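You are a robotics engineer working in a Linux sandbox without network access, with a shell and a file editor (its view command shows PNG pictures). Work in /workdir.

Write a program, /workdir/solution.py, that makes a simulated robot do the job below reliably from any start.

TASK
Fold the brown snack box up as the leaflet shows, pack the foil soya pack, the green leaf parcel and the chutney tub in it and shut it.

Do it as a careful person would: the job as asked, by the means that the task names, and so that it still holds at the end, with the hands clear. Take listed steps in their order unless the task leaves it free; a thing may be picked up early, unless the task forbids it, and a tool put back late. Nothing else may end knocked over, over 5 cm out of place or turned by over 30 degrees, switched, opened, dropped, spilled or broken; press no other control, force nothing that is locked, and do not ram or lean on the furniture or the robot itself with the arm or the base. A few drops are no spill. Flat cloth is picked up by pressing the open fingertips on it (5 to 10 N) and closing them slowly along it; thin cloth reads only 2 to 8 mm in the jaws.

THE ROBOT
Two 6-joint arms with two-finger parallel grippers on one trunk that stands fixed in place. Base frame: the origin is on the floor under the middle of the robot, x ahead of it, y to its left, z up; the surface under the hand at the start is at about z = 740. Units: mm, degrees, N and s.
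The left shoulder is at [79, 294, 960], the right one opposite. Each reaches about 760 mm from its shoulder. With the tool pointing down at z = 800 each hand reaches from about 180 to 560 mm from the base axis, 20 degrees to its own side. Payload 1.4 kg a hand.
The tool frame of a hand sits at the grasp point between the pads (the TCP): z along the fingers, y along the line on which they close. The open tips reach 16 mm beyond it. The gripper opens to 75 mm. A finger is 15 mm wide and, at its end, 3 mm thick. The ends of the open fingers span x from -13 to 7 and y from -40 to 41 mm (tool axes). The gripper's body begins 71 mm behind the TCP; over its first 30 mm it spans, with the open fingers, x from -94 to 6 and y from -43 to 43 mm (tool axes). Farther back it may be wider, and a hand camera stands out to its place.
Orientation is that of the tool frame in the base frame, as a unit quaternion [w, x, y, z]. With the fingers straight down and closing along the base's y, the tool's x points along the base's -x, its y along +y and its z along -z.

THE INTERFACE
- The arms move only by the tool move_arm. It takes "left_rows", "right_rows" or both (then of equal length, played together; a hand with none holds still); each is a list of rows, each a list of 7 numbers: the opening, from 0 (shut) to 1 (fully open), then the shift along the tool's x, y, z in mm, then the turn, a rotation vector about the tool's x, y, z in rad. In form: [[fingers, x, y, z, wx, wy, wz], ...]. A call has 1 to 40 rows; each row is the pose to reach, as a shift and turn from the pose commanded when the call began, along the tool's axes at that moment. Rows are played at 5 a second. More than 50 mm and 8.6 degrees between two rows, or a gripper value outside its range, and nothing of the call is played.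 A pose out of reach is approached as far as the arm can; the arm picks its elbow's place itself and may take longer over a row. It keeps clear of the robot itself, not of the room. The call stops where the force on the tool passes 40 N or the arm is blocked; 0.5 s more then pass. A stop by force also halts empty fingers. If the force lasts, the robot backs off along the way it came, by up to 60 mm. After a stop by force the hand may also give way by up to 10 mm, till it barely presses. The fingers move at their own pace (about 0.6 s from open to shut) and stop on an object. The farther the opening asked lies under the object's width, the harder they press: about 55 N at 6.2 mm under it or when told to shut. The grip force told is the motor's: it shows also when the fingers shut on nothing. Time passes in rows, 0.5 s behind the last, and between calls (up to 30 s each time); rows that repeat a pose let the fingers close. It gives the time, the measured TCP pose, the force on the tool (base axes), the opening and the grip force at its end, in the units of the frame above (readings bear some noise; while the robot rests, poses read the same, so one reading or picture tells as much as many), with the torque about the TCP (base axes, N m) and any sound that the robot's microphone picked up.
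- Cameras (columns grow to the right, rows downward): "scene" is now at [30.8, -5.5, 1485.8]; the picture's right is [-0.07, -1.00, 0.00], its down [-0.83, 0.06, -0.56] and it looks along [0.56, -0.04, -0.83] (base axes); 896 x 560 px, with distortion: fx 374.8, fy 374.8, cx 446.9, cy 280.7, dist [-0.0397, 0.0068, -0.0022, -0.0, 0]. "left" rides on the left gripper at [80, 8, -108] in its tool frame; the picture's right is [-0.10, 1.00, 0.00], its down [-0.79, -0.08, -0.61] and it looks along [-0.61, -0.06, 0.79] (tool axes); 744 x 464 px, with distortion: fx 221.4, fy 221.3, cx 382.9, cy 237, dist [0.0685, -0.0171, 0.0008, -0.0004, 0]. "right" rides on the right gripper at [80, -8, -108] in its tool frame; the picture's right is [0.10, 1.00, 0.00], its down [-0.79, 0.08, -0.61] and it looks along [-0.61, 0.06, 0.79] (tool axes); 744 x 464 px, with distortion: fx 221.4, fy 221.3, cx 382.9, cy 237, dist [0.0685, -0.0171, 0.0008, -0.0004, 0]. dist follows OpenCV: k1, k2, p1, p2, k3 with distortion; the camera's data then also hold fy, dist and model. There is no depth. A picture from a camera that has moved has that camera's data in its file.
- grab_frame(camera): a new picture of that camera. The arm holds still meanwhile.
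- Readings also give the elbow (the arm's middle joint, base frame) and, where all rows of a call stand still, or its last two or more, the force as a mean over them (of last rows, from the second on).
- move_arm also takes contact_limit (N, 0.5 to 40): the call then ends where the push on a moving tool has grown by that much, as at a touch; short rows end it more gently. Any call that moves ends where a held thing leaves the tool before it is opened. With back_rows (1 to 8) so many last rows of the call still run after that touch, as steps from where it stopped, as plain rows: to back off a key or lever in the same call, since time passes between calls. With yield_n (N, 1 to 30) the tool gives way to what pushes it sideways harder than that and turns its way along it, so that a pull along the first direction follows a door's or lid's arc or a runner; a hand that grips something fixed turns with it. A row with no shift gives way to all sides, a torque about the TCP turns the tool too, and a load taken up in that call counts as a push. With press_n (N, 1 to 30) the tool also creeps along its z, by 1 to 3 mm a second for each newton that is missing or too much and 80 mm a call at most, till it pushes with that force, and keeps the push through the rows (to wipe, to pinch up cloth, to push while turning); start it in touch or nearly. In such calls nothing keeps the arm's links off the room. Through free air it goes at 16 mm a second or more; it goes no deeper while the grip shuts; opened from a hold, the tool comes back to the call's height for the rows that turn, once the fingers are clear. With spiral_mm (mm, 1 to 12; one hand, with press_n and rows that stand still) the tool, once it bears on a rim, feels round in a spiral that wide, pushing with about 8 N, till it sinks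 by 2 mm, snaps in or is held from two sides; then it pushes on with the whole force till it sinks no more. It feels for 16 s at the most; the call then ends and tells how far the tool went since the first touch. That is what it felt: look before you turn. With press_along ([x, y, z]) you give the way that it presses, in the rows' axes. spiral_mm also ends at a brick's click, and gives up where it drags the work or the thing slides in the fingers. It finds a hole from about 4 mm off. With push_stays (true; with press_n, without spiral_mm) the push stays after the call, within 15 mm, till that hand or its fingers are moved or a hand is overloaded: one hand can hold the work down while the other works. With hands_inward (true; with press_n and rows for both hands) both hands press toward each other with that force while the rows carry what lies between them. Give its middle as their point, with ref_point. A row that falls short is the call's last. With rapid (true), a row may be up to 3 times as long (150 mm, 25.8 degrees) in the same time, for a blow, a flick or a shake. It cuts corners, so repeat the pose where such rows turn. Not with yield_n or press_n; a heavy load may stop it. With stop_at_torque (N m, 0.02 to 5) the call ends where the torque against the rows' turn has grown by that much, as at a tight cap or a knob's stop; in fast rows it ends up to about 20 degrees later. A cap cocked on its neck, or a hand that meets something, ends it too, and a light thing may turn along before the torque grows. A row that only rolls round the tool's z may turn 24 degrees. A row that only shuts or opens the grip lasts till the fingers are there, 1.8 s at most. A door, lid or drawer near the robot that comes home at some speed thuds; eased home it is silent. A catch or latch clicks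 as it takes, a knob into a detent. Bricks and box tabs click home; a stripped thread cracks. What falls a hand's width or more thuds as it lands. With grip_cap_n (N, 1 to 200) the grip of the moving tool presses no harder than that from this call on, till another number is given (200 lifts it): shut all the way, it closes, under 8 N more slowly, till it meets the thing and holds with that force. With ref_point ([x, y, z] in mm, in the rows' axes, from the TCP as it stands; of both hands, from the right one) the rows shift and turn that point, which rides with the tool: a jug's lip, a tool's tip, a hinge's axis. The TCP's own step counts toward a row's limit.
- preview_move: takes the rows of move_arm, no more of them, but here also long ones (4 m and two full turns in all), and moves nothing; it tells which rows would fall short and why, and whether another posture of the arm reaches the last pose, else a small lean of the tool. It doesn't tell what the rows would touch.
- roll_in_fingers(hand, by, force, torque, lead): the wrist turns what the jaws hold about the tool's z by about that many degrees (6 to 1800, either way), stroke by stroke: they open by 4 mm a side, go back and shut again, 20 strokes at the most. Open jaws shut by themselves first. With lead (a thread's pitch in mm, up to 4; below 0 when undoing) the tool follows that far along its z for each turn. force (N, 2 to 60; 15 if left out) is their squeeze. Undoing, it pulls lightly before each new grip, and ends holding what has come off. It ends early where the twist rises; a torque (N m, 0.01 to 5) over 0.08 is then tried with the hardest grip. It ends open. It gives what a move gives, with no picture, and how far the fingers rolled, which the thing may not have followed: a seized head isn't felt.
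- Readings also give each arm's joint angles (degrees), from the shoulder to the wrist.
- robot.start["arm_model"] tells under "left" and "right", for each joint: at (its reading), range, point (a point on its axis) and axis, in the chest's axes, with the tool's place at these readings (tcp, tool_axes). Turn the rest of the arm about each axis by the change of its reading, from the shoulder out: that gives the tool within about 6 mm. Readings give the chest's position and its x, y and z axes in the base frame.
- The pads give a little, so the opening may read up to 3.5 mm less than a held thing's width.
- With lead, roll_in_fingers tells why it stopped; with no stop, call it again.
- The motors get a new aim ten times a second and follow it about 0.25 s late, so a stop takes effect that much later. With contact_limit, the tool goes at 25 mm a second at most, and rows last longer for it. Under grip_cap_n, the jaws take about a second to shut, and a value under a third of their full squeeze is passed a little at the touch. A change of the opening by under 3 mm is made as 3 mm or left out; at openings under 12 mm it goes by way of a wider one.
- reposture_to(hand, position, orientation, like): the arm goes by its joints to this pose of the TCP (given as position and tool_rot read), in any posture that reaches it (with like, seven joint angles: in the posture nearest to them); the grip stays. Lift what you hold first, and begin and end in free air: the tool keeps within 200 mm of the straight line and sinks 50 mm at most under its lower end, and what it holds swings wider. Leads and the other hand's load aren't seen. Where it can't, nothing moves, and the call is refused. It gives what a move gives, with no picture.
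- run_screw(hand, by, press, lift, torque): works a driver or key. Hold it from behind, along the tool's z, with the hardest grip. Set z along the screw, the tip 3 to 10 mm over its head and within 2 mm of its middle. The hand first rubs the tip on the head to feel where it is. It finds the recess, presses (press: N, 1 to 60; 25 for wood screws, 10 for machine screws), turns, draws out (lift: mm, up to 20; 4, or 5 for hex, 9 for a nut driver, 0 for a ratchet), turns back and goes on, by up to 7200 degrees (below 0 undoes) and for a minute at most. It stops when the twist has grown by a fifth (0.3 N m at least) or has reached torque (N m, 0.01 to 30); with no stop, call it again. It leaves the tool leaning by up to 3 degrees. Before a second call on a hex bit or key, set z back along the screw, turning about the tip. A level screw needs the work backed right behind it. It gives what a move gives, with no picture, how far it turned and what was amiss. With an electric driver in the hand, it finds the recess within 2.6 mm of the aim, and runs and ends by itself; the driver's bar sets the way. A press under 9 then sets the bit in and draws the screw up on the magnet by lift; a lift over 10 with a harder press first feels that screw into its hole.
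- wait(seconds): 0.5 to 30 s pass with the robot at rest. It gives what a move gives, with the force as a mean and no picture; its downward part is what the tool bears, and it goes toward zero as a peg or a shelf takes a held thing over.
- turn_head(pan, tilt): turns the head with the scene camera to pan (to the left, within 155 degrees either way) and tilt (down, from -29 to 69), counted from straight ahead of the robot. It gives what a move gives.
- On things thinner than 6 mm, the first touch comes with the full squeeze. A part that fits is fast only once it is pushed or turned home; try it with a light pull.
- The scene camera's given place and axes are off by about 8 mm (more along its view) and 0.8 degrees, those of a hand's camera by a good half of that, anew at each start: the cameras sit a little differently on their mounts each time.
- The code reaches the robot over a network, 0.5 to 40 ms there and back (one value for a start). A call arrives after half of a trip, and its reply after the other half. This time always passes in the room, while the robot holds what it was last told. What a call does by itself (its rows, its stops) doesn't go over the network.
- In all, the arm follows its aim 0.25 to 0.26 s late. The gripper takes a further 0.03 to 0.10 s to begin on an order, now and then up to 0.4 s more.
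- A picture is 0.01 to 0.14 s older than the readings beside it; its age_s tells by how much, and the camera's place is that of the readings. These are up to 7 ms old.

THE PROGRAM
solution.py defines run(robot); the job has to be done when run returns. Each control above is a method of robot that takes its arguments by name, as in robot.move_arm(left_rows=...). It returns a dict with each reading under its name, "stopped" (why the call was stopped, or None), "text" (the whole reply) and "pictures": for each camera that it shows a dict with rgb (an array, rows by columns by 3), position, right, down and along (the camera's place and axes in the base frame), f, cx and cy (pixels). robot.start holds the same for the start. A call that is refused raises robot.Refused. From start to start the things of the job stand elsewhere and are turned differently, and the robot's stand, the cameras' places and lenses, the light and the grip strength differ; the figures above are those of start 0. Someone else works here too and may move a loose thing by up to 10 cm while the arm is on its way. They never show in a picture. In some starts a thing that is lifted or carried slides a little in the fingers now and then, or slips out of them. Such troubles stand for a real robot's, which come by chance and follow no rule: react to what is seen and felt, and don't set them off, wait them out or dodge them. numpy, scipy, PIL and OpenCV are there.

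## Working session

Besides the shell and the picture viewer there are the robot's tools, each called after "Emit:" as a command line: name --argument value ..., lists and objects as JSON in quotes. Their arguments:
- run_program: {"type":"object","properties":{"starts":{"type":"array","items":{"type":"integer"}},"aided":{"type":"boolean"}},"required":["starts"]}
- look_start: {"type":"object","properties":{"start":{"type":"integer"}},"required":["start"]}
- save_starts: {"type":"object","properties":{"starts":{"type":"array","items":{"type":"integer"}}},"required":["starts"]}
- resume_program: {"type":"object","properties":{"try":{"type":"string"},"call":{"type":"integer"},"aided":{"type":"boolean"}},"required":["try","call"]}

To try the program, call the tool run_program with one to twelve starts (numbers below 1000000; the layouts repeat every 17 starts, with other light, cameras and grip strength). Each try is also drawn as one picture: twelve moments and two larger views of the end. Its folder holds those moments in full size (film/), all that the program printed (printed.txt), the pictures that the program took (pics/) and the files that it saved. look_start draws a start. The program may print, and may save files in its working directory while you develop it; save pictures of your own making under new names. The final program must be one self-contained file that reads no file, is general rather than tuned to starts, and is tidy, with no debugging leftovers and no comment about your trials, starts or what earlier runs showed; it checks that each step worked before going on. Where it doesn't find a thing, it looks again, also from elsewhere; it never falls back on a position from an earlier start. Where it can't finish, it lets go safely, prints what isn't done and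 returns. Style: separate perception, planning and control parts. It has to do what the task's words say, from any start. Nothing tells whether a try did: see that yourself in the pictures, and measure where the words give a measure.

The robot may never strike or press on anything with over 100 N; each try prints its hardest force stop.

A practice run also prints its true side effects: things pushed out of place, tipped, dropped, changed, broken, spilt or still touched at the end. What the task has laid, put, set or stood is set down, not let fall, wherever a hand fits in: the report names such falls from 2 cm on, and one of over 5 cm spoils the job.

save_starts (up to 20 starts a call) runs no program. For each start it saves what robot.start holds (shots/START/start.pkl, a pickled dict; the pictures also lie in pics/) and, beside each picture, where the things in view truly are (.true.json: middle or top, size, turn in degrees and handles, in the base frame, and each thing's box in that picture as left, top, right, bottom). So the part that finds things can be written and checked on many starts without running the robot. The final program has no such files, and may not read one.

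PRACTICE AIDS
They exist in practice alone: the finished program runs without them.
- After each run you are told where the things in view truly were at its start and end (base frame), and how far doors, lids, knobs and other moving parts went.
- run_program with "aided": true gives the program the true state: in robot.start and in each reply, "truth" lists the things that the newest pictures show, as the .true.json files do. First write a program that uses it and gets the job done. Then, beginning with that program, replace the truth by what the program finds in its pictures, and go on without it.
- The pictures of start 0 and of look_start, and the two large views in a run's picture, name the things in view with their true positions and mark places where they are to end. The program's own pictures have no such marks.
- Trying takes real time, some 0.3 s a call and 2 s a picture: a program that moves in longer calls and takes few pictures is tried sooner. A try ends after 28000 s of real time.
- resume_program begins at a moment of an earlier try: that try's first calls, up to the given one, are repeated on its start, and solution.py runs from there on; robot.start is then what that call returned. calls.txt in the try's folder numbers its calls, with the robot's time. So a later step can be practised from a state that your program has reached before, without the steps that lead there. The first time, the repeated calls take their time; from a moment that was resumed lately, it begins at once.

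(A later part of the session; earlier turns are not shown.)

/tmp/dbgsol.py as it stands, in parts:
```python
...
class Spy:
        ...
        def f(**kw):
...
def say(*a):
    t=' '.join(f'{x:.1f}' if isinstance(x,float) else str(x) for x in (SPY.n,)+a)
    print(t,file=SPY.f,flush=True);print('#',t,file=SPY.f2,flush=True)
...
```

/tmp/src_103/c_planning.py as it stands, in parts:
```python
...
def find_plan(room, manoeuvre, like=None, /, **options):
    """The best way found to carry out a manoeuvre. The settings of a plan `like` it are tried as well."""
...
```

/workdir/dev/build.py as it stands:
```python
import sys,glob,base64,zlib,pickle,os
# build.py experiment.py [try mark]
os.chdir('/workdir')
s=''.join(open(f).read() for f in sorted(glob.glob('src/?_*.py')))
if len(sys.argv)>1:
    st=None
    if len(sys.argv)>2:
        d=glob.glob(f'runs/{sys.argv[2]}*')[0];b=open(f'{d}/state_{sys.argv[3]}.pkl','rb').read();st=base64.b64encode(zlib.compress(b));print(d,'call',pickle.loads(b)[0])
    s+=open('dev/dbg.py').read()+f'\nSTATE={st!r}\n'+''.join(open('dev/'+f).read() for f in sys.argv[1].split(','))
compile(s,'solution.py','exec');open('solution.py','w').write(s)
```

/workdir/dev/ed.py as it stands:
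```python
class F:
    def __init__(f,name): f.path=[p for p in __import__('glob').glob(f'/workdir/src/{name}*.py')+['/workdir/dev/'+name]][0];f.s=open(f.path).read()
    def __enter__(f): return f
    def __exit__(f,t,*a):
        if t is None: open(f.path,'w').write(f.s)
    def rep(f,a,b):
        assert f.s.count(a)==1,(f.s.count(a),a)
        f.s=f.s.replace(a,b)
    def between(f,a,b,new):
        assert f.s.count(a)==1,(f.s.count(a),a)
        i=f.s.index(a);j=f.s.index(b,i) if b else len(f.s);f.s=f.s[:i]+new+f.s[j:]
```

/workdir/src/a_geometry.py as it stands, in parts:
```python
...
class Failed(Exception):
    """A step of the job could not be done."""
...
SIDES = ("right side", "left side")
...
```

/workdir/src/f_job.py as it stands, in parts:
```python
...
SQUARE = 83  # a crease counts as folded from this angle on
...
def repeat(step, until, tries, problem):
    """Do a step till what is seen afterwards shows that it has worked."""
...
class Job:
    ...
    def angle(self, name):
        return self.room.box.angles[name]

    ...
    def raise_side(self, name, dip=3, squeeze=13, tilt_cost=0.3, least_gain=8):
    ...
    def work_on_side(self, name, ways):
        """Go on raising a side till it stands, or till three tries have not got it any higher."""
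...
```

Emit:
resume_program --try "110_start229" --call 260 --aided true

```text
start 229: the program ran to its end; ended at 482 s after 59 calls; force stops 0; side effects: none; picture: runs/112_start229/film.png
truly, at the start (base frame, mm): brown snack box middle [531.0, -222.0, 741.0], turned 171.0 degrees; foil soya pack middle [488.0, 217.0, 750.0], turned 140.0 degrees; brown snack box inside top [531.0, -224.0, 743.0], turned 171.0 degrees; green leaf parcel middle [473.0, 99.0, 750.0], turned 20.0 degrees; chutney tub middle [680.0, 16.0, 750.0], turned -6.0 degrees; brown snack box right side middle [419.0, -205.0, 741.0], turned to 0.0 degrees (shut 90.0, open 0.0); brown snack box right front ear middle [438.0, -89.0, 741.0], turned to -0.0 degrees (shut 90.0, open 0.0); brown snack box right back ear middle [401.0, -321.0, 741.0], turned to 0.0 degrees (shut 90.0, open 0.0); brown snack box inner wall middle [559.0, -47.0, 741.0], turned to -0.0 degrees (shut 90.0, open 0.0); brown snack box wall top middle [554.0, -76.0, 741.0], turned to -0.0 degrees (shut 90.0, open 0.0); brown snack box front wall middle [549.0, -106.0, 741.0], turned to -0.0 degrees (shut 90.0, open 0.0); brown snack box back wall middle [513.0, -339.0, 741.0], turned to -0.0 degrees (shut 90.0, open 0.0); brown snack box right lid wing middle [393.0, -438.0, 741.0], turned to 0.0 degrees (shut 90.0, open 0.0); brown snack box lid middle [495.0, -451.0, 741.0], turned to 0.0 degrees (shut 90.0, open 0.0); brown snack box left side middle [643.0, -240.0, 741.0], turned to 0.0 degrees (shut 90.0, open 0.0); brown snack box left front ear middle [661.0, -124.0, 741.0], turned to -0.0 degrees (shut 90.0, open 0.0)
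truly, at the end (base frame, mm): brown snack box middle [468.0, -123.0, 742.0], turned 168.0 degrees; foil soya pack middle [482.0, 273.0, 750.0], turned -179.0 degrees; brown snack box inside top [468.0, -124.0, 743.0], turned 168.0 degrees; green leaf parcel middle [346.0, 216.0, 750.0], turned 0.0 degrees; chutney tub middle [381.0, 304.0, 750.0], turned -30.0 degrees; brown snack box right lid wing middle [321.0, -332.0, 742.0], turned to 0.0 degrees (shut 90.0, open 0.0); brown snack box lid flap middle [400.0, -456.0, 742.0], turned to 0.0 degrees (shut 90.0, open 0.0); brown snack box lid middle [422.0, -349.0, 742.0], turned to -0.0 degrees (shut 90.0, open 0.0); brown snack box right back ear middle [349.0, -218.0, 765.0], turned to 0.1 degrees (shut 90.0, open 0.0); brown snack box back wall middle [445.0, -239.0, 742.0], turned to 0.0 degrees (shut 90.0, open 0.0); brown snack box left lid wing middle [522.0, -373.0, 742.0], turned to 0.0 degrees (shut 90.0, open 0.0); brown snack box right side middle [372.0, -103.0, 765.0], turned to 63.8 degrees (shut 90.0, open 0.0); brown snack box left back ear middle [556.0, -261.0, 742.0], turned to 0.0 degrees (shut 90.0, open 0.0); cup rack middle [415.0, 785.0, 748.0], turned -90.0 degrees
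truly, parts that move: brown snack box right side turns from 90 (shut) to 0 (open) degrees: 0 at the start, 0 to 122.2 on the way, 63.8 at the end; brown snack box right front ear turns from 90 (shut) to 0 (open) degrees: -0 at the start, -0 to -0 on the way, 0 at the end; brown snack box right back ear turns from 90 (shut) to 0 (open) degrees: 0 at the start, 0 to 0.1 on the way, 0.1 at the end; brown snack box inner wall turns from 90 (shut) to 0 (open) degrees: -0 at the start, -0 to -0 on the way, -0 at the end; brown snack box wall top turns from 90 (shut) to 0 (open) degrees: -0 at the start, -0 to -0 on the way, -0 at the end; brown snack box front wall turns from 90 (shut) to 0 (open) degrees: -0 at the start, -0 to 0.2 on the way, 0 at the end; brown snack box back wall turns from 90 (shut) to 0 (open) degrees: -0 at the start, -0 to 0.1 on the way, 0 at the end; brown snack box right lid wing turns from 90 (shut) to 0 (open) degrees: 0 at the start, 0 to 0 on the way, 0 at the end
```

```bash
cd /workdir/dev; cp solution_103.py ../solution.py; d=$(ls ../runs | tail -1); bash L $d; bash T $d | grep " :19\| :21"
```

```text
/workdir/runs/112_start229
260 pry dip3 squeeze13 right yaw-90 along25 lean24 RS P27  => (483,-133,-11) RS=10 RFE=1 RBE=2
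275 pry dip3 squeeze13 right yaw-90 tilt-24 lean34 RS P18  => (484,-135,-11) RS=22 RFE=0 RBE=2
289 pry dip3 squeeze13 right yaw-90 tilt-25 lean34 RS P19  => (486,-135,-11) RS=31 RFE=0 RBE=1
304 pry dip3 squeeze13 right yaw-90 tilt-25 lean33 RS P20  => (488,-138,-12) RS=62 RFE=0 RBE=1
319 end t=481 cpu=17 @(486,-137,742,-12,t0) RS=64 tub(401,289,750,t0) soya(502,258,750,t0) leaf(366,201,750,t0)
268 :19 R6 F[-3 1 24] w63.8 
269 :21 R10 F[-2 1 27] w61.2 RS=33
282 :19 R6 F[-3 3 23] w69.2 @(481,-133,741,-11,t0) 
283 :21 R13 F[-1 4 23] w51.8 RS=54
297 :19 R6 F[0 4 21] w66.5 
298 :21 R13 F[-1 4 24] w44.5 RS=67
312 :19 R6 F[0 2 22] w42.2 @(484,-136,741,-12,t0) RS=59
313 :21 R13 F[-2 3 20] w2.5 @(486,-137,741,-12,t0) RS=122
```

```bash
cd /workdir/dev; grep -n "Failed" ../src/[a-e]_*.py; sed -n '/def raise_side(/,/def fold_ears/p' ../src/f_job.py | head -5; cat > /tmp/a.py <<'EOF'
from ed import F
with F('f') as f:
    f.between('    def work_on_side(self','    def fold_ears','''    def work_on_side(self, name, ways):
        """Go on raising a side till it stands, or till three tries have not got it any higher."""
        misses = 0
        while self.angle(name) <= SQUARE - 5 and misses < 3:
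            before = self.angle(name)
            with suppress(NoRoom):
                self.raise_side(name, *next(ways))
            misses += self.angle(name) < before + 4

    def raise_sides(self):
        """A side that does not come up is left for later: by the other one, the box can be turned to suit it."""
        order = sorted(SIDES, key=lambda name: find_plan(self.room, pry, name=name).penalty)
        turns = cycle([(name, cycle(PRYING_WAYS)) for name in order])
        repeat(lambda: self.work_on_side(*next(turns)), lambda: min(map(self.angle, SIDES)) > SQUARE - 5, 14,
               "a side does not stay up")
        for name in SIDES:
            if self.angle(name) < SQUARE + 2:  # its ear would stand too high for the front wall to roll over
                self.raise_side(name)

''')
    f.between('PRYING_WAYS = ','\n\ndef guesses_for','''PRYING_WAYS = [  # dip, squeeze, cost of a degree of tilt, and the least gain for which the box is moved first
    (3, 13, 0.3, 8), (3, 13, 1.5, 8), (2.5, 16, 1.5, 8), (4, 10, 0.6, 3), (2, 13, 1.5, 3), (3.5, 16, 0.3, 3), (4, 16, 3, 3)]
''')
    f.rep('raise Failed("there is no room to "','raise NoRoom("there is no room to "')
with F('a') as f: f.rep('cycle, islice, product','cycle, product')
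EOF
python - </tmp/a.py; grep -n "class Failed" -B2 -A9 ../src/*.py
```

```text
../src/a_geometry.py:31:class Failed(Exception):
../src/a_geometry.py:35:class Interrupted(Failed):
../src/c_planning.py:211:        raise Failed(f"there is no free way for the {hand} hand")
    def raise_side(self, name, dip=3, squeeze=13, tilt_cost=0.3, least_gain=8):
        if self.angle(name) >= 56:
            self.perform(crease_over, carried_by([name]), name=name)
        elif self.angle(name) >= 5:
            self.perform(pry, carried_by([name]), least_gain=least_gain, name=name)
../src/a_geometry.py-29-
../src/a_geometry.py-30-
../src/a_geometry.py:31:class Failed(Exception):
../src/a_geometry.py-32-    """A step of the job could not be done."""
../src/a_geometry.py-33-
../src/a_geometry.py-34-
../src/a_geometry.py-35-class Interrupted(Failed):
../src/a_geometry.py-36-    """A manoeuvre was broken off: a move stopped early, a grasp missed or something was not in its place."""
../src/a_geometry.py-37-
../src/a_geometry.py-38-
../src/a_geometry.py-39-def unit(vectors):
../src/a_geometry.py-40-    vectors = np.asarray(vectors, float)
```

```bash
cd /workdir/dev; cat > /tmp/a.py <<'EOF'
from ed import F
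with F('a') as f: f.rep('class Interrupted(Failed):','''class NoRoom(Failed):
    """A manoeuvre was not begun, as no way to do it keeps clear of everything."""


class Interrupted(Failed):''')
EOF
python - </tmp/a.py; awk 'length>124{print FILENAME": "length}' ../src/*.py; sed -n 5,16p ../src/f_job.py
cat > x.py <<'EOF'
LASTSTEP=2
_rs=Job.raise_side
def rs(job,name,*way):
    if name=='right side' and job.angle('left side')<70: return say('skipped')
    _rs(job,name,*way)
Job.raise_side=rs
EOF
python build.py x.py 110_start229 169
```

```text
# ======================================================================================

STATION = (380, -50, -3)  # where the box is best worked on: x, y and turn
WALL_STATION = (420, -65, -25)
SQUARE = 83  # a crease counts as folded from this angle on
LEAST_CLEARANCE = -12.0
PRYING_WAYS = [  # dip, squeeze, cost of a degree of tilt, and the least gain for which the box is moved first
    (3, 13, 0.3, 8), (3, 13, 1.5, 8), (2.5, 16, 1.5, 8), (4, 10, 0.6, 3), (2, 13, 1.5, 3), (3.5, 16, 0.3, 3), (4, 16, 3, 3)]


def guesses_for(name):
    """The angles that a crease, and those that bend along with it, may be found at."""
runs/110_start229 call 169
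```

Emit:
resume_program --try "110_start229" --call 169 --aided true

```text
start 229: the program ran to its end; ended at 590 s after 189 calls; force stops 0; side effects: none; picture: runs/113_start229/film.png
truly, at the start (base frame, mm): brown snack box middle [531.0, -222.0, 741.0], turned 171.0 degrees; foil soya pack middle [488.0, 217.0, 750.0], turned 140.0 degrees; brown snack box inside top [531.0, -224.0, 743.0], turned 171.0 degrees; green leaf parcel middle [473.0, 99.0, 750.0], turned 20.0 degrees; chutney tub middle [680.0, 16.0, 750.0], turned -6.0 degrees; brown snack box right side middle [419.0, -205.0, 741.0], turned to 0.0 degrees (shut 90.0, open 0.0); brown snack box right front ear middle [438.0, -89.0, 741.0], turned to -0.0 degrees (shut 90.0, open 0.0); brown snack box right back ear middle [401.0, -321.0, 741.0], turned to 0.0 degrees (shut 90.0, open 0.0); brown snack box inner wall middle [559.0, -47.0, 741.0], turned to -0.0 degrees (shut 90.0, open 0.0); brown snack box wall top middle [554.0, -76.0, 741.0], turned to -0.0 degrees (shut 90.0, open 0.0); brown snack box front wall middle [549.0, -106.0, 741.0], turned to -0.0 degrees (shut 90.0, open 0.0); brown snack box back wall middle [513.0, -339.0, 741.0], turned to -0.0 degrees (shut 90.0, open 0.0); brown snack box right lid wing middle [393.0, -438.0, 741.0], turned to 0.0 degrees (shut 90.0, open 0.0); brown snack box lid middle [495.0, -451.0, 741.0], turned to 0.0 degrees (shut 90.0, open 0.0); brown snack box left side middle [643.0, -240.0, 741.0], turned to 0.0 degrees (shut 90.0, open 0.0); brown snack box left front ear middle [661.0, -124.0, 741.0], turned to -0.0 degrees (shut 90.0, open 0.0)
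truly, at the end (base frame, mm): brown snack box middle [403.0, -32.0, 742.0], turned -140.0 degrees; foil soya pack middle [482.0, 273.0, 750.0], turned -179.0 degrees; brown snack box inside top [404.0, -33.0, 743.0], turned -140.0 degrees; green leaf parcel middle [346.0, 216.0, 750.0], turned 0.0 degrees; chutney tub middle [381.0, 304.0, 750.0], turned -30.0 degrees; brown snack box right back ear middle [398.0, -183.0, 769.0], turned to -35.7 degrees (shut 90.0, open 0.0); brown snack box right lid wing middle [477.0, -278.0, 742.0], turned to 0.3 degrees (shut 90.0, open 0.0); brown snack box right side middle [339.0, -87.0, 768.0], turned to 94.5 degrees (shut 90.0, open 0.0); brown snack box inner wall middle [288.0, 103.0, 742.0], turned to -0.0 degrees (shut 90.0, open 0.0); brown snack box left front ear middle [407.0, 119.0, 769.0], turned to -32.1 degrees (shut 90.0, open 0.0); cup rack middle [415.0, 785.0, 748.0], turned -90.0 degrees; brown snack box wall top middle [307.0, 81.0, 742.0], turned to -0.0 degrees (shut 90.0, open 0.0); brown snack box lid middle [553.0, -209.0, 742.0], turned to -0.0 degrees (shut 90.0, open 0.0); brown snack box back wall middle [480.0, -122.0, 742.0], turned to 0.0 degrees (shut 90.0, open 0.0)
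truly, parts that move: brown snack box right side turns from 90 (shut) to 0 (open) degrees: 0 at the start, -1.5 to 158.5 on the way, 94.5 at the end; brown snack box right front ear turns from 90 (shut) to 0 (open) degrees: -0 at the start, -65.7 to -0 on the way, -35.5 at the end; brown snack box right back ear turns from 90 (shut) to 0 (open) degrees: 0 at the start, -66.1 to 0.7 on the way, -35.7 at the end; brown snack box inner wall turns from 90 (shut) to 0 (open) degrees: -0 at the start, -0 to -0 on the way, -0 at the end; brown snack box wall top turns from 90 (shut) to 0 (open) degrees: -0 at the start, -0 to -0 on the way, -0 at the end; brown snack box front wall turns from 90 (shut) to 0 (open) degrees: -0 at the start, -0 to 0.1 on the way, 0 at the end; brown snack box back wall turns from 90 (shut) to 0 (open) degrees: -0 at the start, -0.1 to 0.5 on the way, 0 at the end; brown snack box right lid wing turns from 90 (shut) to 0 (open) degrees: 0 at the start, 0 to 0.3 on the way, 0.3 at the end
```

```bash
cd /workdir/dev; cp solution_103.py ../solution.py; d=$(ls ../runs | tail -1); bash L $d
```

```text
/workdir/runs/113_start229
169 skipped
169 skipped
169 skipped
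169 drag right roll90 ->(399,-106,-9) P0  => (431,-146,-19)
187 pry dip3 squeeze13 right yaw90 tilt6 LS P2  => (432,-146,-20) LS=2 LFE=1 LBE=1
203 pry dip3 squeeze13 right yaw90 along-27 LS P3  => (433,-146,-20) LS=18 LFE=1 LBE=1
220 pry dip3 squeeze13 right yaw90 tilt6 LS P2  => (425,-144,-19) LS=35 LFE=2 LBE=1
234 pry dip3 squeeze13 right yaw90 along-3 LS P1  => (425,-145,-19) LS=71 LFE=-1 LBE=-1
251 crease_over right yaw90 LS P0  => (414,-141,-19) LS=93 LFE=-32 LBE=-31
268 slide right yaw90 tilt-5 angle94 ->(422,-49,40) LS P1  => (423,-49,40) LS=92
293 pry dip4 squeeze10 left yaw90 tilt11 along-3 RS P7  => (422,-50,40) RS=1 RFE=-0 RBE=1
310 pry dip2 squeeze13 left yaw90 tilt10 along-10 RS P16  => (421,-50,40) RS=22 RFE=-0 RBE=2
322 pry dip3 squeeze13 left yaw90 tilt12 RS P4  => (420,-51,40) RS=36 RFE=1 RBE=2
334 pry dip3 squeeze13 left yaw90 tilt12 RS P4  => (418,-53,40) RS=70 RFE=-3 RBE=-1
346 crease_over left yaw90 tilt13 RS P4  => (423,-45,40) RS=96 RFE=-35 RBE=-37
358 DONE
358 end t=589 cpu=50 @(421,-46,742,39,t0) RS=94 LS=93 RFE=-36 LFE=-32 RBE=-36 LBE=-32 tub(401,289,750,t0) soya(502,258,750,t0) leaf(366,201,750,t0)
```

```bash
cd /workdir/dev; python build.py; cp ../solution.py solution_114.py; diff solution_103.py solution_114.py; grep -n "truth\|pickle\|SPY" ../solution.py
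```

```text
34a35,38
> class NoRoom(Failed):
>     """A manoeuvre was not begun, as no way to do it keeps clear of everything."""
> 
> 
1903a1908,1909
> PRYING_WAYS = [  # dip, squeeze, cost of a degree of tilt, and the least gain for which the box is moved first
>     (3, 13, 0.3, 8), (3, 13, 1.5, 8), (2.5, 16, 1.5, 8), (4, 10, 0.6, 3), (2, 13, 1.5, 3), (3.5, 16, 0.3, 3), (4, 16, 3, 3)]
2029c2035
<             raise Failed("there is no room to " + plan.manoeuvre.__name__.replace("_", " "))
---
>             raise NoRoom("there is no room to " + plan.manoeuvre.__name__.replace("_", " "))
2095,2098c2101,2102
<     def raise_side(self, name, dip=3, squeeze=13, least_gain=8):
<         if self.angle(name) < 56:
<             self.perform(pry, carried_by([name]), least_gain=least_gain, name=name, dip=dip, squeeze=squeeze)
<         else:
---
>     def raise_side(self, name, dip=3, squeeze=13, tilt_cost=0.3, least_gain=8):
>         if self.angle(name) >= 56:
2099a2104,2117
>         elif self.angle(name) >= 5:
>             self.perform(pry, carried_by([name]), least_gain=least_gain, name=name)
>         else:  # the edge of flat card slips off a tilted fingertip more easily
>             self.perform(pry, carried_by([name]), least_gain=least_gain, name=name, dip=dip, squeeze=squeeze,
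>                          tilt=Near(0, -25, 25, tilt_cost))
> 
>     def work_on_side(self, name, ways):
>         """Go on raising a side till it stands, or till three tries have not got it any higher."""
>         misses = 0
>         while self.angle(name) <= SQUARE - 5 and misses < 3:
>             before = self.angle(name)
>             with suppress(NoRoom):
>                 self.raise_side(name, *next(ways))
>             misses += self.angle(name) < before + 4
2102,2105c2120,2124
<         for name in sorted(SIDES, key=lambda name: find_plan(self.room, pry, name=name).penalty):
<             ways = cycle([(3, 13, 8), (2.5, 16, 8), (4, 10, 8), (2, 13, 3), (3.5, 16, 3)])
<             repeat(lambda: self.raise_side(name, *next(ways)), lambda: self.angle(name) > SQUARE - 5, 18,
<                    f"the {name} does not stay up")
---
>         """A side that does not come up is left for later: by the other one, the box can be turned to suit it."""
>         order = sorted(SIDES, key=lambda name: find_plan(self.room, pry, name=name).penalty)
>         turns = cycle([(name, cycle(PRYING_WAYS)) for name in order])
>         repeat(lambda: self.work_on_side(*next(turns)), lambda: min(map(self.angle, SIDES)) > SQUARE - 5, 14,
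>                "a side does not stay up")
```

Emit:
run_program --starts '[229,239,240,241,242,243,244,245,246,247,248,249]'

```text
start 229: the program ran to its end; ended at 1686 s after 953 calls; force stops 0; side effects: none; picture: runs/114_start229/film.png
truly, at the start (base frame, mm): brown snack box middle [531.0, -222.0, 741.0], turned 171.0 degrees; foil soya pack middle [488.0, 217.0, 750.0], turned 140.0 degrees; brown snack box inside top [531.0, -224.0, 743.0], turned 171.0 degrees; green leaf parcel middle [473.0, 99.0, 750.0], turned 20.0 degrees; chutney tub middle [680.0, 16.0, 750.0], turned -6.0 degrees; brown snack box right side middle [419.0, -205.0, 741.0], turned to 0.0 degrees (shut 90.0, open 0.0); brown snack box right front ear middle [438.0, -89.0, 741.0], turned to -0.0 degrees (shut 90.0, open 0.0); brown snack box right back ear middle [401.0, -321.0, 741.0], turned to 0.0 degrees (shut 90.0, open 0.0); brown snack box inner wall middle [559.0, -47.0, 741.0], turned to -0.0 degrees (shut 90.0, open 0.0); brown snack box wall top middle [554.0, -76.0, 741.0], turned to -0.0 degrees (shut 90.0, open 0.0); brown snack box front wall middle [549.0, -106.0, 741.0], turned to -0.0 degrees (shut 90.0, open 0.0); brown snack box back wall middle [513.0, -339.0, 741.0], turned to -0.0 degrees (shut 90.0, open 0.0); brown snack box right lid wing middle [393.0, -438.0, 741.0], turned to 0.0 degrees (shut 90.0, open 0.0); brown snack box lid middle [495.0, -451.0, 741.0], turned to 0.0 degrees (shut 90.0, open 0.0); brown snack box left side middle [643.0, -240.0, 741.0], turned to 0.0 degrees (shut 90.0, open 0.0); brown snack box left front ear middle [661.0, -124.0, 741.0], turned to -0.0 degrees (shut 90.0, open 0.0)
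truly, at the end (base frame, mm): brown snack box back wall middle [408.0, -94.0, 768.0], turned to 87.8 degrees (shut 90.0, open 0.0); brown snack box wall top middle [400.0, 87.0, 794.0], turned to 91.2 degrees (shut 90.0, open 0.0); cup rack middle [415.0, 785.0, 748.0], turned -90.0 degrees; brown snack box front wall middle [400.0, 91.0, 768.0], turned to 89.5 degrees (shut 90.0, open 0.0); brown snack box inner wall middle [401.0, 83.0, 768.0], turned to 88.1 degrees (shut 90.0, open 0.0)
truly, parts that move: brown snack box right side turns from 90 (shut) to 0 (open) degrees: 0 at the start, 0 to 154.6 on the way, 89.6 at the end; brown snack box right front ear turns from 90 (shut) to 0 (open) degrees: -0 at the start, -54 to 162.5 on the way, 89.6 at the end; brown snack box right back ear turns from 90 (shut) to 0 (open) degrees: 0 at the start, -54.4 to 159.8 on the way, 89.6 at the end; brown snack box inner wall turns from 90 (shut) to 0 (open) degrees: -0 at the start, -0 to 110 on the way, 88.1 at the end; brown snack box wall top turns from 90 (shut) to 0 (open) degrees: -0 at the start, -0.1 to 96.5 on the way, 91.2 at the end; brown snack box front wall turns from 90 (shut) to 0 (open) degrees: -0 at the start, -0.4 to 90.4 on the way, 89.5 at the end; brown snack box back wall turns from 90 (shut) to 0 (open) degrees: -0 at the start, -2.2 to 90.5 on the way, 87.8 at the end; brown snack box right lid wing turns from 90 (shut) to 0 (open) degrees: 0 at the start, 0 to 153.2 on the way, 91 at the end
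The box is folded, packed and shut.

start 239: the program ran to its end; ended at 1658 s after 885 calls; force stops 0; side effects: none; picture: runs/114_start239/film.png
truly, at the start (base frame, mm): brown snack box middle [335.0, -58.0, 741.0], turned 178.0 degrees; foil soya pack middle [301.0, 226.0, 750.0], turned 67.0 degrees; brown snack box inside top [334.0, -59.0, 743.0], turned 178.0 degrees; green leaf parcel middle [465.0, 278.0, 750.0], turned -94.0 degrees; chutney tub middle [539.0, 15.0, 750.0], turned -43.0 degrees; brown snack box right side middle [221.0, -53.0, 741.0], turned to 0.0 degrees (shut 90.0, open 0.0); brown snack box right back ear middle [217.0, -170.0, 741.0], turned to 0.0 degrees (shut 90.0, open 0.0); brown snack box right front ear middle [227.0, 65.0, 741.0], turned to -0.0 degrees (shut 90.0, open 0.0); brown snack box back wall middle [330.0, -176.0, 741.0], turned to -0.0 degrees (shut 90.0, open 0.0); brown snack box front wall middle [339.0, 61.0, 741.0], turned to -0.0 degrees (shut 90.0, open 0.0); brown snack box wall top middle [341.0, 90.0, 741.0], turned to -0.0 degrees (shut 90.0, open 0.0); brown snack box left side middle [448.0, -62.0, 741.0], turned to 0.0 degrees (shut 90.0, open 0.0); brown snack box inner wall middle [342.0, 120.0, 741.0], turned to -0.0 degrees (shut 90.0, open 0.0); brown snack box left back ear middle [443.0, -180.0, 741.0], turned to 0.0 degrees (shut 90.0, open 0.0); brown snack box left front ear middle [452.0, 55.0, 741.0], turned to -0.0 degrees (shut 90.0, open 0.0); brown snack box right lid wing middle [222.0, -288.0, 741.0], turned to 0.0 degrees (shut 90.0, open 0.0)
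truly, at the end (base frame, mm): brown snack box wall top middle [401.0, 67.0, 794.0], turned to 90.6 degrees (shut 90.0, open 0.0); brown snack box back wall middle [417.0, -114.0, 768.0], turned to 87.7 degrees (shut 90.0, open 0.0); brown snack box front wall middle [401.0, 70.0, 768.0], turned to 89.5 degrees (shut 90.0, open 0.0); brown snack box inner wall middle [401.0, 63.0, 768.0], turned to 88.7 degrees (shut 90.0, open 0.0); brown snack box lid flap middle [402.0, 59.0, 769.0], turned to 86.3 degrees (shut 90.0, open 0.0)
truly, parts that move: brown snack box right side turns from 90 (shut) to 0 (open) degrees: 0 at the start, 0 to 151.4 on the way, 89.5 at the end; brown snack box right back ear turns from 90 (shut) to 0 (open) degrees: 0 at the start, -43.2 to 160.8 on the way, 89.5 at the end; brown snack box right front ear turns from 90 (shut) to 0 (open) degrees: -0 at the start, -42.7 to 162.4 on the way, 89.6 at the end; brown snack box back wall turns from 90 (shut) to 0 (open) degrees: -0 at the start, -1.5 to 90.5 on the way, 87.7 at the end; brown snack box front wall turns from 90 (shut) to 0 (open) degrees: -0 at the start, -0.8 to 90.4 on the way, 89.5 at the end; brown snack box wall top turns from 90 (shut) to 0 (open) degrees: -0 at the start, -0.2 to 96.4 on the way, 90.6 at the end; brown snack box left side turns from 90 (shut) to 0 (open) degrees: 0 at the start, 0 to 153.7 on the way, 89.5 at the end; brown snack box inner wall turns from 90 (shut) to 0 (open) degrees: -0 at the start, -0 to 111.4 on the way, 88.7 at the end
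The box is folded, packed and shut.

start 240: the program ran to its end; ended at 1513 s after 790 calls; force stops 0; side effects: none; picture: runs/114_start240/film.png
truly, at the start (base frame, mm): brown snack box middle [430.0, -152.0, 741.0], turned -173.0 degrees; foil soya pack middle [368.0, 249.0, 750.0], turned -119.0 degrees; brown snack box inside top [430.0, -154.0, 743.0], turned -173.0 degrees; green leaf parcel middle [537.0, 201.0, 750.0], turned -10.0 degrees; chutney tub middle [346.0, 126.0, 750.0], turned 49.0 degrees; brown snack box right front ear middle [303.0, -49.0, 741.0], turned to -0.0 degrees (shut 90.0, open 0.0); brown snack box right side middle [317.0, -165.0, 741.0], turned to 0.0 degrees (shut 90.0, open 0.0); brown snack box inner wall middle [408.0, 24.0, 741.0], turned to -0.0 degrees (shut 90.0, open 0.0); brown snack box front wall middle [415.0, -34.0, 741.0], turned to -0.0 degrees (shut 90.0, open 0.0); brown snack box wall top middle [412.0, -5.0, 741.0], turned to -0.0 degrees (shut 90.0, open 0.0); brown snack box right back ear middle [332.0, -282.0, 741.0], turned to 0.0 degrees (shut 90.0, open 0.0); brown snack box back wall middle [444.0, -269.0, 741.0], turned to -0.0 degrees (shut 90.0, open 0.0); brown snack box left front ear middle [528.0, -21.0, 741.0], turned to -0.0 degrees (shut 90.0, open 0.0); brown snack box left side middle [542.0, -138.0, 741.0], turned to 0.0 degrees (shut 90.0, open 0.0); brown snack box right lid wing middle [356.0, -397.0, 741.0], turned to 0.0 degrees (shut 90.0, open 0.0); brown snack box left back ear middle [556.0, -255.0, 741.0], turned to 0.0 degrees (shut 90.0, open 0.0)
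truly, at the end (base frame, mm): brown snack box back wall middle [390.0, -108.0, 768.0], turned to 87.7 degrees (shut 90.0, open 0.0); cup rack middle [365.0, 785.0, 748.0], turned -90.0 degrees; brown snack box wall top middle [385.0, 73.0, 794.0], turned to 90.8 degrees (shut 90.0, open 0.0); brown snack box front wall middle [385.0, 76.0, 768.0], turned to 89.5 degrees (shut 90.0, open 0.0); brown snack box inner wall middle [385.0, 69.0, 768.0], turned to 88.5 degrees (shut 90.0, open 0.0); brown snack box lid flap middle [386.0, 64.0, 769.0], turned to 86.3 degrees (shut 90.0, open 0.0)
truly, parts that move: brown snack box right front ear turns from 90 (shut) to 0 (open) degrees: -0 at the start, -66 to 162.1 on the way, 89.6 at the end; brown snack box right side turns from 90 (shut) to 0 (open) degrees: 0 at the start, 0 to 158.6 on the way, 89.5 at the end; brown snack box inner wall turns from 90 (shut) to 0 (open) degrees: -0 at the start, -0 to 111.4 on the way, 88.5 at the end; brown snack box front wall turns from 90 (shut) to 0 (open) degrees: -0 at the start, -2.1 to 90.4 on the way, 89.5 at the end; brown snack box wall top turns from 90 (shut) to 0 (open) degrees: -0 at the start, -0.2 to 96.5 on the way, 90.8 at the end; brown snack box right back ear turns from 90 (shut) to 0 (open) degrees: 0 at the start, -66.3 to 160 on the way, 89.5 at the end; brown snack box back wall turns from 90 (shut) to 0 (open) degrees: -0 at the start, -2.3 to 90.5 on the way, 87.7 at the end; brown snack box left front ear turns from 90 (shut) to 0 (open) degrees: -0 at the start, -70.4 to 157.4 on the way, 89.6 at the end
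The box is folded, packed and shut.

start 241: the program ran to its end; ended at 1596 s after 877 calls; force stops 1, the hardest at 40 N; side effects: none; picture: runs/114_start241/film.png
truly, at the start (base frame, mm): brown snack box middle [509.0, -126.0, 741.0], turned 172.0 degrees; foil soya pack middle [446.0, 175.0, 750.0], turned 6.0 degrees; brown snack box inside top [509.0, -128.0, 743.0], turned 172.0 degrees; green leaf parcel middle [575.0, 243.0, 750.0], turned 90.0 degrees; chutney tub middle [635.0, 39.0, 750.0], turned -131.0 degrees; brown snack box right side middle [397.0, -111.0, 741.0], turned to 0.0 degrees (shut 90.0, open 0.0); brown snack box right back ear middle [382.0, -227.0, 741.0], turned to 0.0 degrees (shut 90.0, open 0.0); brown snack box right front ear middle [413.0, 6.0, 741.0], turned to -0.0 degrees (shut 90.0, open 0.0); brown snack box back wall middle [493.0, -243.0, 741.0], turned to -0.0 degrees (shut 90.0, open 0.0); brown snack box inner wall middle [533.0, 50.0, 741.0], turned to -0.0 degrees (shut 90.0, open 0.0); brown snack box right lid wing middle [376.0, -345.0, 741.0], turned to 0.0 degrees (shut 90.0, open 0.0); brown snack box wall top middle [529.0, 21.0, 741.0], turned to -0.0 degrees (shut 90.0, open 0.0); brown snack box front wall middle [525.0, -9.0, 741.0], turned to -0.0 degrees (shut 90.0, open 0.0); brown snack box lid middle [478.0, -355.0, 741.0], turned to 0.0 degrees (shut 90.0, open 0.0); brown snack box left side middle [621.0, -141.0, 741.0], turned to 0.0 degrees (shut 90.0, open 0.0); brown snack box left back ear middle [606.0, -257.0, 741.0], turned to 0.0 degrees (shut 90.0, open 0.0)
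truly, at the end (base frame, mm): brown snack box back wall middle [403.0, -115.0, 768.0], turned to 87.6 degrees (shut 90.0, open 0.0); brown snack box wall top middle [400.0, 67.0, 794.0], turned to 93.2 degrees (shut 90.0, open 0.0); brown snack box front wall middle [400.0, 70.0, 768.0], turned to 89.5 degrees (shut 90.0, open 0.0); cup rack middle [415.0, 785.0, 748.0], turned -90.0 degrees; brown snack box inner wall middle [400.0, 63.0, 768.0], turned to 86.1 degrees (shut 90.0, open 0.0); brown snack box lid flap middle [400.0, 58.0, 771.0], turned to 86.8 degrees (shut 90.0, open 0.0)
truly, parts that move: brown snack box right side turns from 90 (shut) to 0 (open) degrees: 0 at the start, 0 to 159.8 on the way, 89.6 at the end; brown snack box right back ear turns from 90 (shut) to 0 (open) degrees: 0 at the start, -70.2 to 161.8 on the way, 89.5 at the end; brown snack box right front ear turns from 90 (shut) to 0 (open) degrees: -0 at the start, -69.9 to 162.5 on the way, 89.6 at the end; brown snack box back wall turns from 90 (shut) to 0 (open) degrees: -0 at the start, -2.5 to 90.5 on the way, 87.6 at the end; brown snack box inner wall turns from 90 (shut) to 0 (open) degrees: -0 at the start, -0 to 106.4 on the way, 86.1 at the end; brown snack box right lid wing turns from 90 (shut) to 0 (open) degrees: 0 at the start, 0 to 151.9 on the way, 90.4 at the end; brown snack box wall top turns from 90 (shut) to 0 (open) degrees: -0 at the start, -0.2 to 96.9 on the way, 93.2 at the end; brown snack box front wall turns from 90 (shut) to 0 (open) degrees: -0 at the start, -2.2 to 90.4 on the way, 89.5 at the end
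The box is folded, packed and shut.

start 242: the program ran to its end; ended at 1526 s after 825 calls; force stops 0; side effects: none; picture: runs/114_start242/film.png
truly, at the start (base frame, mm): brown snack box middle [296.0, -70.0, 741.0], turned -179.0 degrees; foil soya pack middle [253.0, 212.0, 750.0], turned 150.0 degrees; brown snack box inside top [296.0, -72.0, 743.0], turned -179.0 degrees; green leaf parcel middle [410.0, 191.0, 750.0], turned -70.0 degrees; chutney tub middle [598.0, 119.0, 750.0], turned -119.0 degrees; brown snack box back wall middle [297.0, -189.0, 741.0], turned to -0.0 degrees (shut 90.0, open 0.0); brown snack box left side middle [409.0, -69.0, 741.0], turned to 0.0 degrees (shut 90.0, open 0.0); brown snack box left back ear middle [410.0, -186.0, 741.0], turned to 0.0 degrees (shut 90.0, open 0.0); brown snack box right side middle [182.0, -72.0, 741.0], turned to 0.0 degrees (shut 90.0, open 0.0); brown snack box inner wall middle [293.0, 107.0, 741.0], turned to -0.0 degrees (shut 90.0, open 0.0); brown snack box front wall middle [294.0, 48.0, 741.0], turned to -0.0 degrees (shut 90.0, open 0.0); brown snack box right back ear middle [184.0, -189.0, 741.0], turned to 0.0 degrees (shut 90.0, open 0.0); brown snack box wall top middle [294.0, 78.0, 741.0], turned to -0.0 degrees (shut 90.0, open 0.0); brown snack box left front ear middle [407.0, 49.0, 741.0], turned to -0.0 degrees (shut 90.0, open 0.0); brown snack box right front ear middle [181.0, 46.0, 741.0], turned to -0.0 degrees (shut 90.0, open 0.0); brown snack box lid middle [299.0, -302.0, 741.0], turned to 0.0 degrees (shut 90.0, open 0.0)
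truly, at the end (base frame, mm): brown snack box back wall middle [367.0, -121.0, 768.0], turned to 87.7 degrees (shut 90.0, open 0.0); brown snack box wall top middle [352.0, 59.0, 795.0], turned to 89.4 degrees (shut 90.0, open 0.0); brown snack box front wall middle [351.0, 63.0, 768.0], turned to 89.5 degrees (shut 90.0, open 0.0); brown snack box inner wall middle [352.0, 55.0, 768.0], turned to 89.9 degrees (shut 90.0, open 0.0); brown snack box lid flap middle [352.0, 51.0, 770.0], turned to 86.7 degrees (shut 90.0, open 0.0); brown snack box right lid wing middle [278.0, -40.0, 773.0], turned to 90.3 degrees (shut 90.0, open 0.0)
truly, parts that move: brown snack box back wall turns from 90 (shut) to 0 (open) degrees: -0 at the start, -1.8 to 90.5 on the way, 87.7 at the end; brown snack box left side turns from 90 (shut) to 0 (open) degrees: 0 at the start, 0 to 158.2 on the way, 90.8 at the end; brown snack box left back ear turns from 90 (shut) to 0 (open) degrees: 0 at the start, -65.3 to 157 on the way, 89.5 at the end; brown snack box right side turns from 90 (shut) to 0 (open) degrees: 0 at the start, 0 to 147.9 on the way, 89.5 at the end; brown snack box inner wall turns from 90 (shut) to 0 (open) degrees: -0 at the start, -0 to 111.7 on the way, 89.9 at the end; brown snack box front wall turns from 90 (shut) to 0 (open) degrees: -0 at the start, -1 to 90.4 on the way, 89.5 at the end; brown snack box right back ear turns from 90 (shut) to 0 (open) degrees: 0 at the start, -27.8 to 162.5 on the way, 89.5 at the end; brown snack box wall top turns from 90 (shut) to 0 (open) degrees: -0 at the start, -0.2 to 90.8 on the way, 89.4 at the end
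The box is folded, packed and shut.

start 243: the program ran to its end; ended at 1503 s after 827 calls; force stops 0; side effects: none; picture: runs/114_start243/film.png
truly, at the start (base frame, mm): brown snack box middle [366.0, -126.0, 741.0], turned 160.0 degrees; foil soya pack middle [597.0, 176.0, 750.0], turned 158.0 degrees; brown snack box inside top [365.0, -128.0, 743.0], turned 160.0 degrees; green leaf parcel middle [505.0, 283.0, 750.0], turned -13.0 degrees; chutney tub middle [414.0, 157.0, 750.0], turned 177.0 degrees; brown snack box right side middle [259.0, -88.0, 741.0], turned to 0.0 degrees (shut 90.0, open 0.0); brown snack box front wall middle [406.0, -15.0, 741.0], turned to -0.0 degrees (shut 90.0, open 0.0); brown snack box right front ear middle [299.0, 23.0, 741.0], turned to -0.0 degrees (shut 90.0, open 0.0); brown snack box wall top middle [416.0, 13.0, 741.0], turned to -0.0 degrees (shut 90.0, open 0.0); brown snack box inner wall middle [426.0, 41.0, 741.0], turned to -0.0 degrees (shut 90.0, open 0.0); brown snack box back wall middle [326.0, -237.0, 741.0], turned to -0.0 degrees (shut 90.0, open 0.0); brown snack box right back ear middle [220.0, -199.0, 741.0], turned to 0.0 degrees (shut 90.0, open 0.0); brown snack box left side middle [472.0, -164.0, 741.0], turned to -0.0 degrees (shut 90.0, open 0.0); brown snack box left front ear middle [512.0, -53.0, 741.0], turned to -0.0 degrees (shut 90.0, open 0.0); brown snack box left back ear middle [433.0, -275.0, 741.0], turned to 0.0 degrees (shut 90.0, open 0.0); brown snack box lid middle [288.0, -344.0, 741.0], turned to 0.0 degrees (shut 90.0, open 0.0)
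truly, at the end (base frame, mm): brown snack box back wall middle [401.0, -110.0, 768.0], turned to 87.7 degrees (shut 90.0, open 0.0); brown snack box wall top middle [386.0, 71.0, 794.0], turned to 92.7 degrees (shut 90.0, open 0.0); brown snack box front wall middle [386.0, 74.0, 768.0], turned to 89.5 degrees (shut 90.0, open 0.0); brown snack box inner wall middle [387.0, 67.0, 768.0], turned to 86.5 degrees (shut 90.0, open 0.0); brown snack box lid flap middle [387.0, 63.0, 768.0], turned to 86.1 degrees (shut 90.0, open 0.0)
truly, parts that move: brown snack box right side turns from 90 (shut) to 0 (open) degrees: 0 at the start, 0 to 156.8 on the way, 89.5 at the end; brown snack box front wall turns from 90 (shut) to 0 (open) degrees: -0 at the start, -1.1 to 90.4 on the way, 89.5 at the end; brown snack box right front ear turns from 90 (shut) to 0 (open) degrees: -0 at the start, -60.4 to 162.7 on the way, 89.6 at the end; brown snack box wall top turns from 90 (shut) to 0 (open) degrees: -0 at the start, -0.2 to 96.1 on the way, 92.7 at the end; brown snack box inner wall turns from 90 (shut) to 0 (open) degrees: -0 at the start, -0 to 106 on the way, 86.5 at the end; brown snack box back wall turns from 90 (shut) to 0 (open) degrees: -0 at the start, -1 to 90.5 on the way, 87.7 at the end; brown snack box right back ear turns from 90 (shut) to 0 (open) degrees: 0 at the start, -60.8 to 162.1 on the way, 89.5 at the end; brown snack box left side turns from 90 (shut) to 0 (open) degrees: -0 at the start, -0 to 157.7 on the way, 90 at the end
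The box is folded, packed and shut.

start 244: the program ran to its end; ended at 1470 s after 791 calls; force stops 1, the hardest at 40 N; side effects: none; picture: runs/114_start244/film.png
truly, at the start (base frame, mm): brown snack box middle [414.0, -35.0, 741.0], turned 146.0 degrees; foil soya pack middle [343.0, 250.0, 750.0], turned 120.0 degrees; brown snack box inside top [413.0, -37.0, 743.0], turned 146.0 degrees; green leaf parcel middle [519.0, 263.0, 750.0], turned 127.0 degrees; chutney tub middle [639.0, 199.0, 750.0], turned -158.0 degrees; brown snack box right back ear middle [254.0, -69.0, 741.0], turned to 0.0 degrees (shut 90.0, open 0.0); brown snack box right side middle [321.0, 29.0, 741.0], turned to 0.0 degrees (shut 90.0, open 0.0); brown snack box back wall middle [347.0, -133.0, 741.0], turned to -0.0 degrees (shut 90.0, open 0.0); brown snack box right lid wing middle [197.0, -171.0, 741.0], turned to 0.0 degrees (shut 90.0, open 0.0); brown snack box lid middle [284.0, -226.0, 741.0], turned to -0.0 degrees (shut 90.0, open 0.0); brown snack box right front ear middle [387.0, 126.0, 741.0], turned to -0.0 degrees (shut 90.0, open 0.0); brown snack box left back ear middle [441.0, -196.0, 741.0], turned to 0.0 degrees (shut 90.0, open 0.0); brown snack box left side middle [507.0, -99.0, 741.0], turned to -0.0 degrees (shut 90.0, open 0.0); brown snack box front wall middle [481.0, 62.0, 741.0], turned to -0.0 degrees (shut 90.0, open 0.0); brown snack box left lid wing middle [366.0, -287.0, 741.0], turned to 0.0 degrees (shut 90.0, open 0.0); brown snack box lid flap middle [222.0, -316.0, 741.0], turned to 0.0 degrees (shut 90.0, open 0.0)
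truly, at the end (base frame, mm): brown snack box back wall middle [392.0, -111.0, 768.0], turned to 87.7 degrees (shut 90.0, open 0.0); brown snack box wall top middle [380.0, 70.0, 794.0], turned to 93.6 degrees (shut 90.0, open 0.0); brown snack box front wall middle [380.0, 74.0, 768.0], turned to 89.5 degrees (shut 90.0, open 0.0); brown snack box inner wall middle [380.0, 66.0, 768.0], turned to 85.6 degrees (shut 90.0, open 0.0); brown snack box lid flap middle [381.0, 62.0, 770.0], turned to 86.7 degrees (shut 90.0, open 0.0)
truly, parts that move: brown snack box right back ear turns from 90 (shut) to 0 (open) degrees: 0 at the start, -46 to 161.3 on the way, 89.5 at the end; brown snack box right side turns from 90 (shut) to 0 (open) degrees: 0 at the start, 0 to 152.4 on the way, 89.7 at the end; brown snack box back wall turns from 90 (shut) to 0 (open) degrees: -0 at the start, -2.1 to 90.5 on the way, 87.7 at the end; brown snack box right lid wing turns from 90 (shut) to 0 (open) degrees: 0 at the start, -0.7 to 152.5 on the way, 90.9 at the end; brown snack box lid turns from 90 (shut) to 0 (open) degrees: -0 at the start, -2.9 to 93 on the way, 93 at the end; brown snack box right front ear turns from 90 (shut) to 0 (open) degrees: -0 at the start, -45.6 to 162.5 on the way, 89.6 at the end; brown snack box left back ear turns from 90 (shut) to 0 (open) degrees: 0 at the start, -45.3 to 156.4 on the way, 89.5 at the end; brown snack box left side turns from 90 (shut) to 0 (open) degrees: -0 at the start, -0 to 152.3 on the way, 89.7 at the end
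The box is folded, packed and shut.

start 245: the program ran to its end; ended at 1510 s after 800 calls; force stops 0; side effects: none; picture: runs/114_start245/film.png
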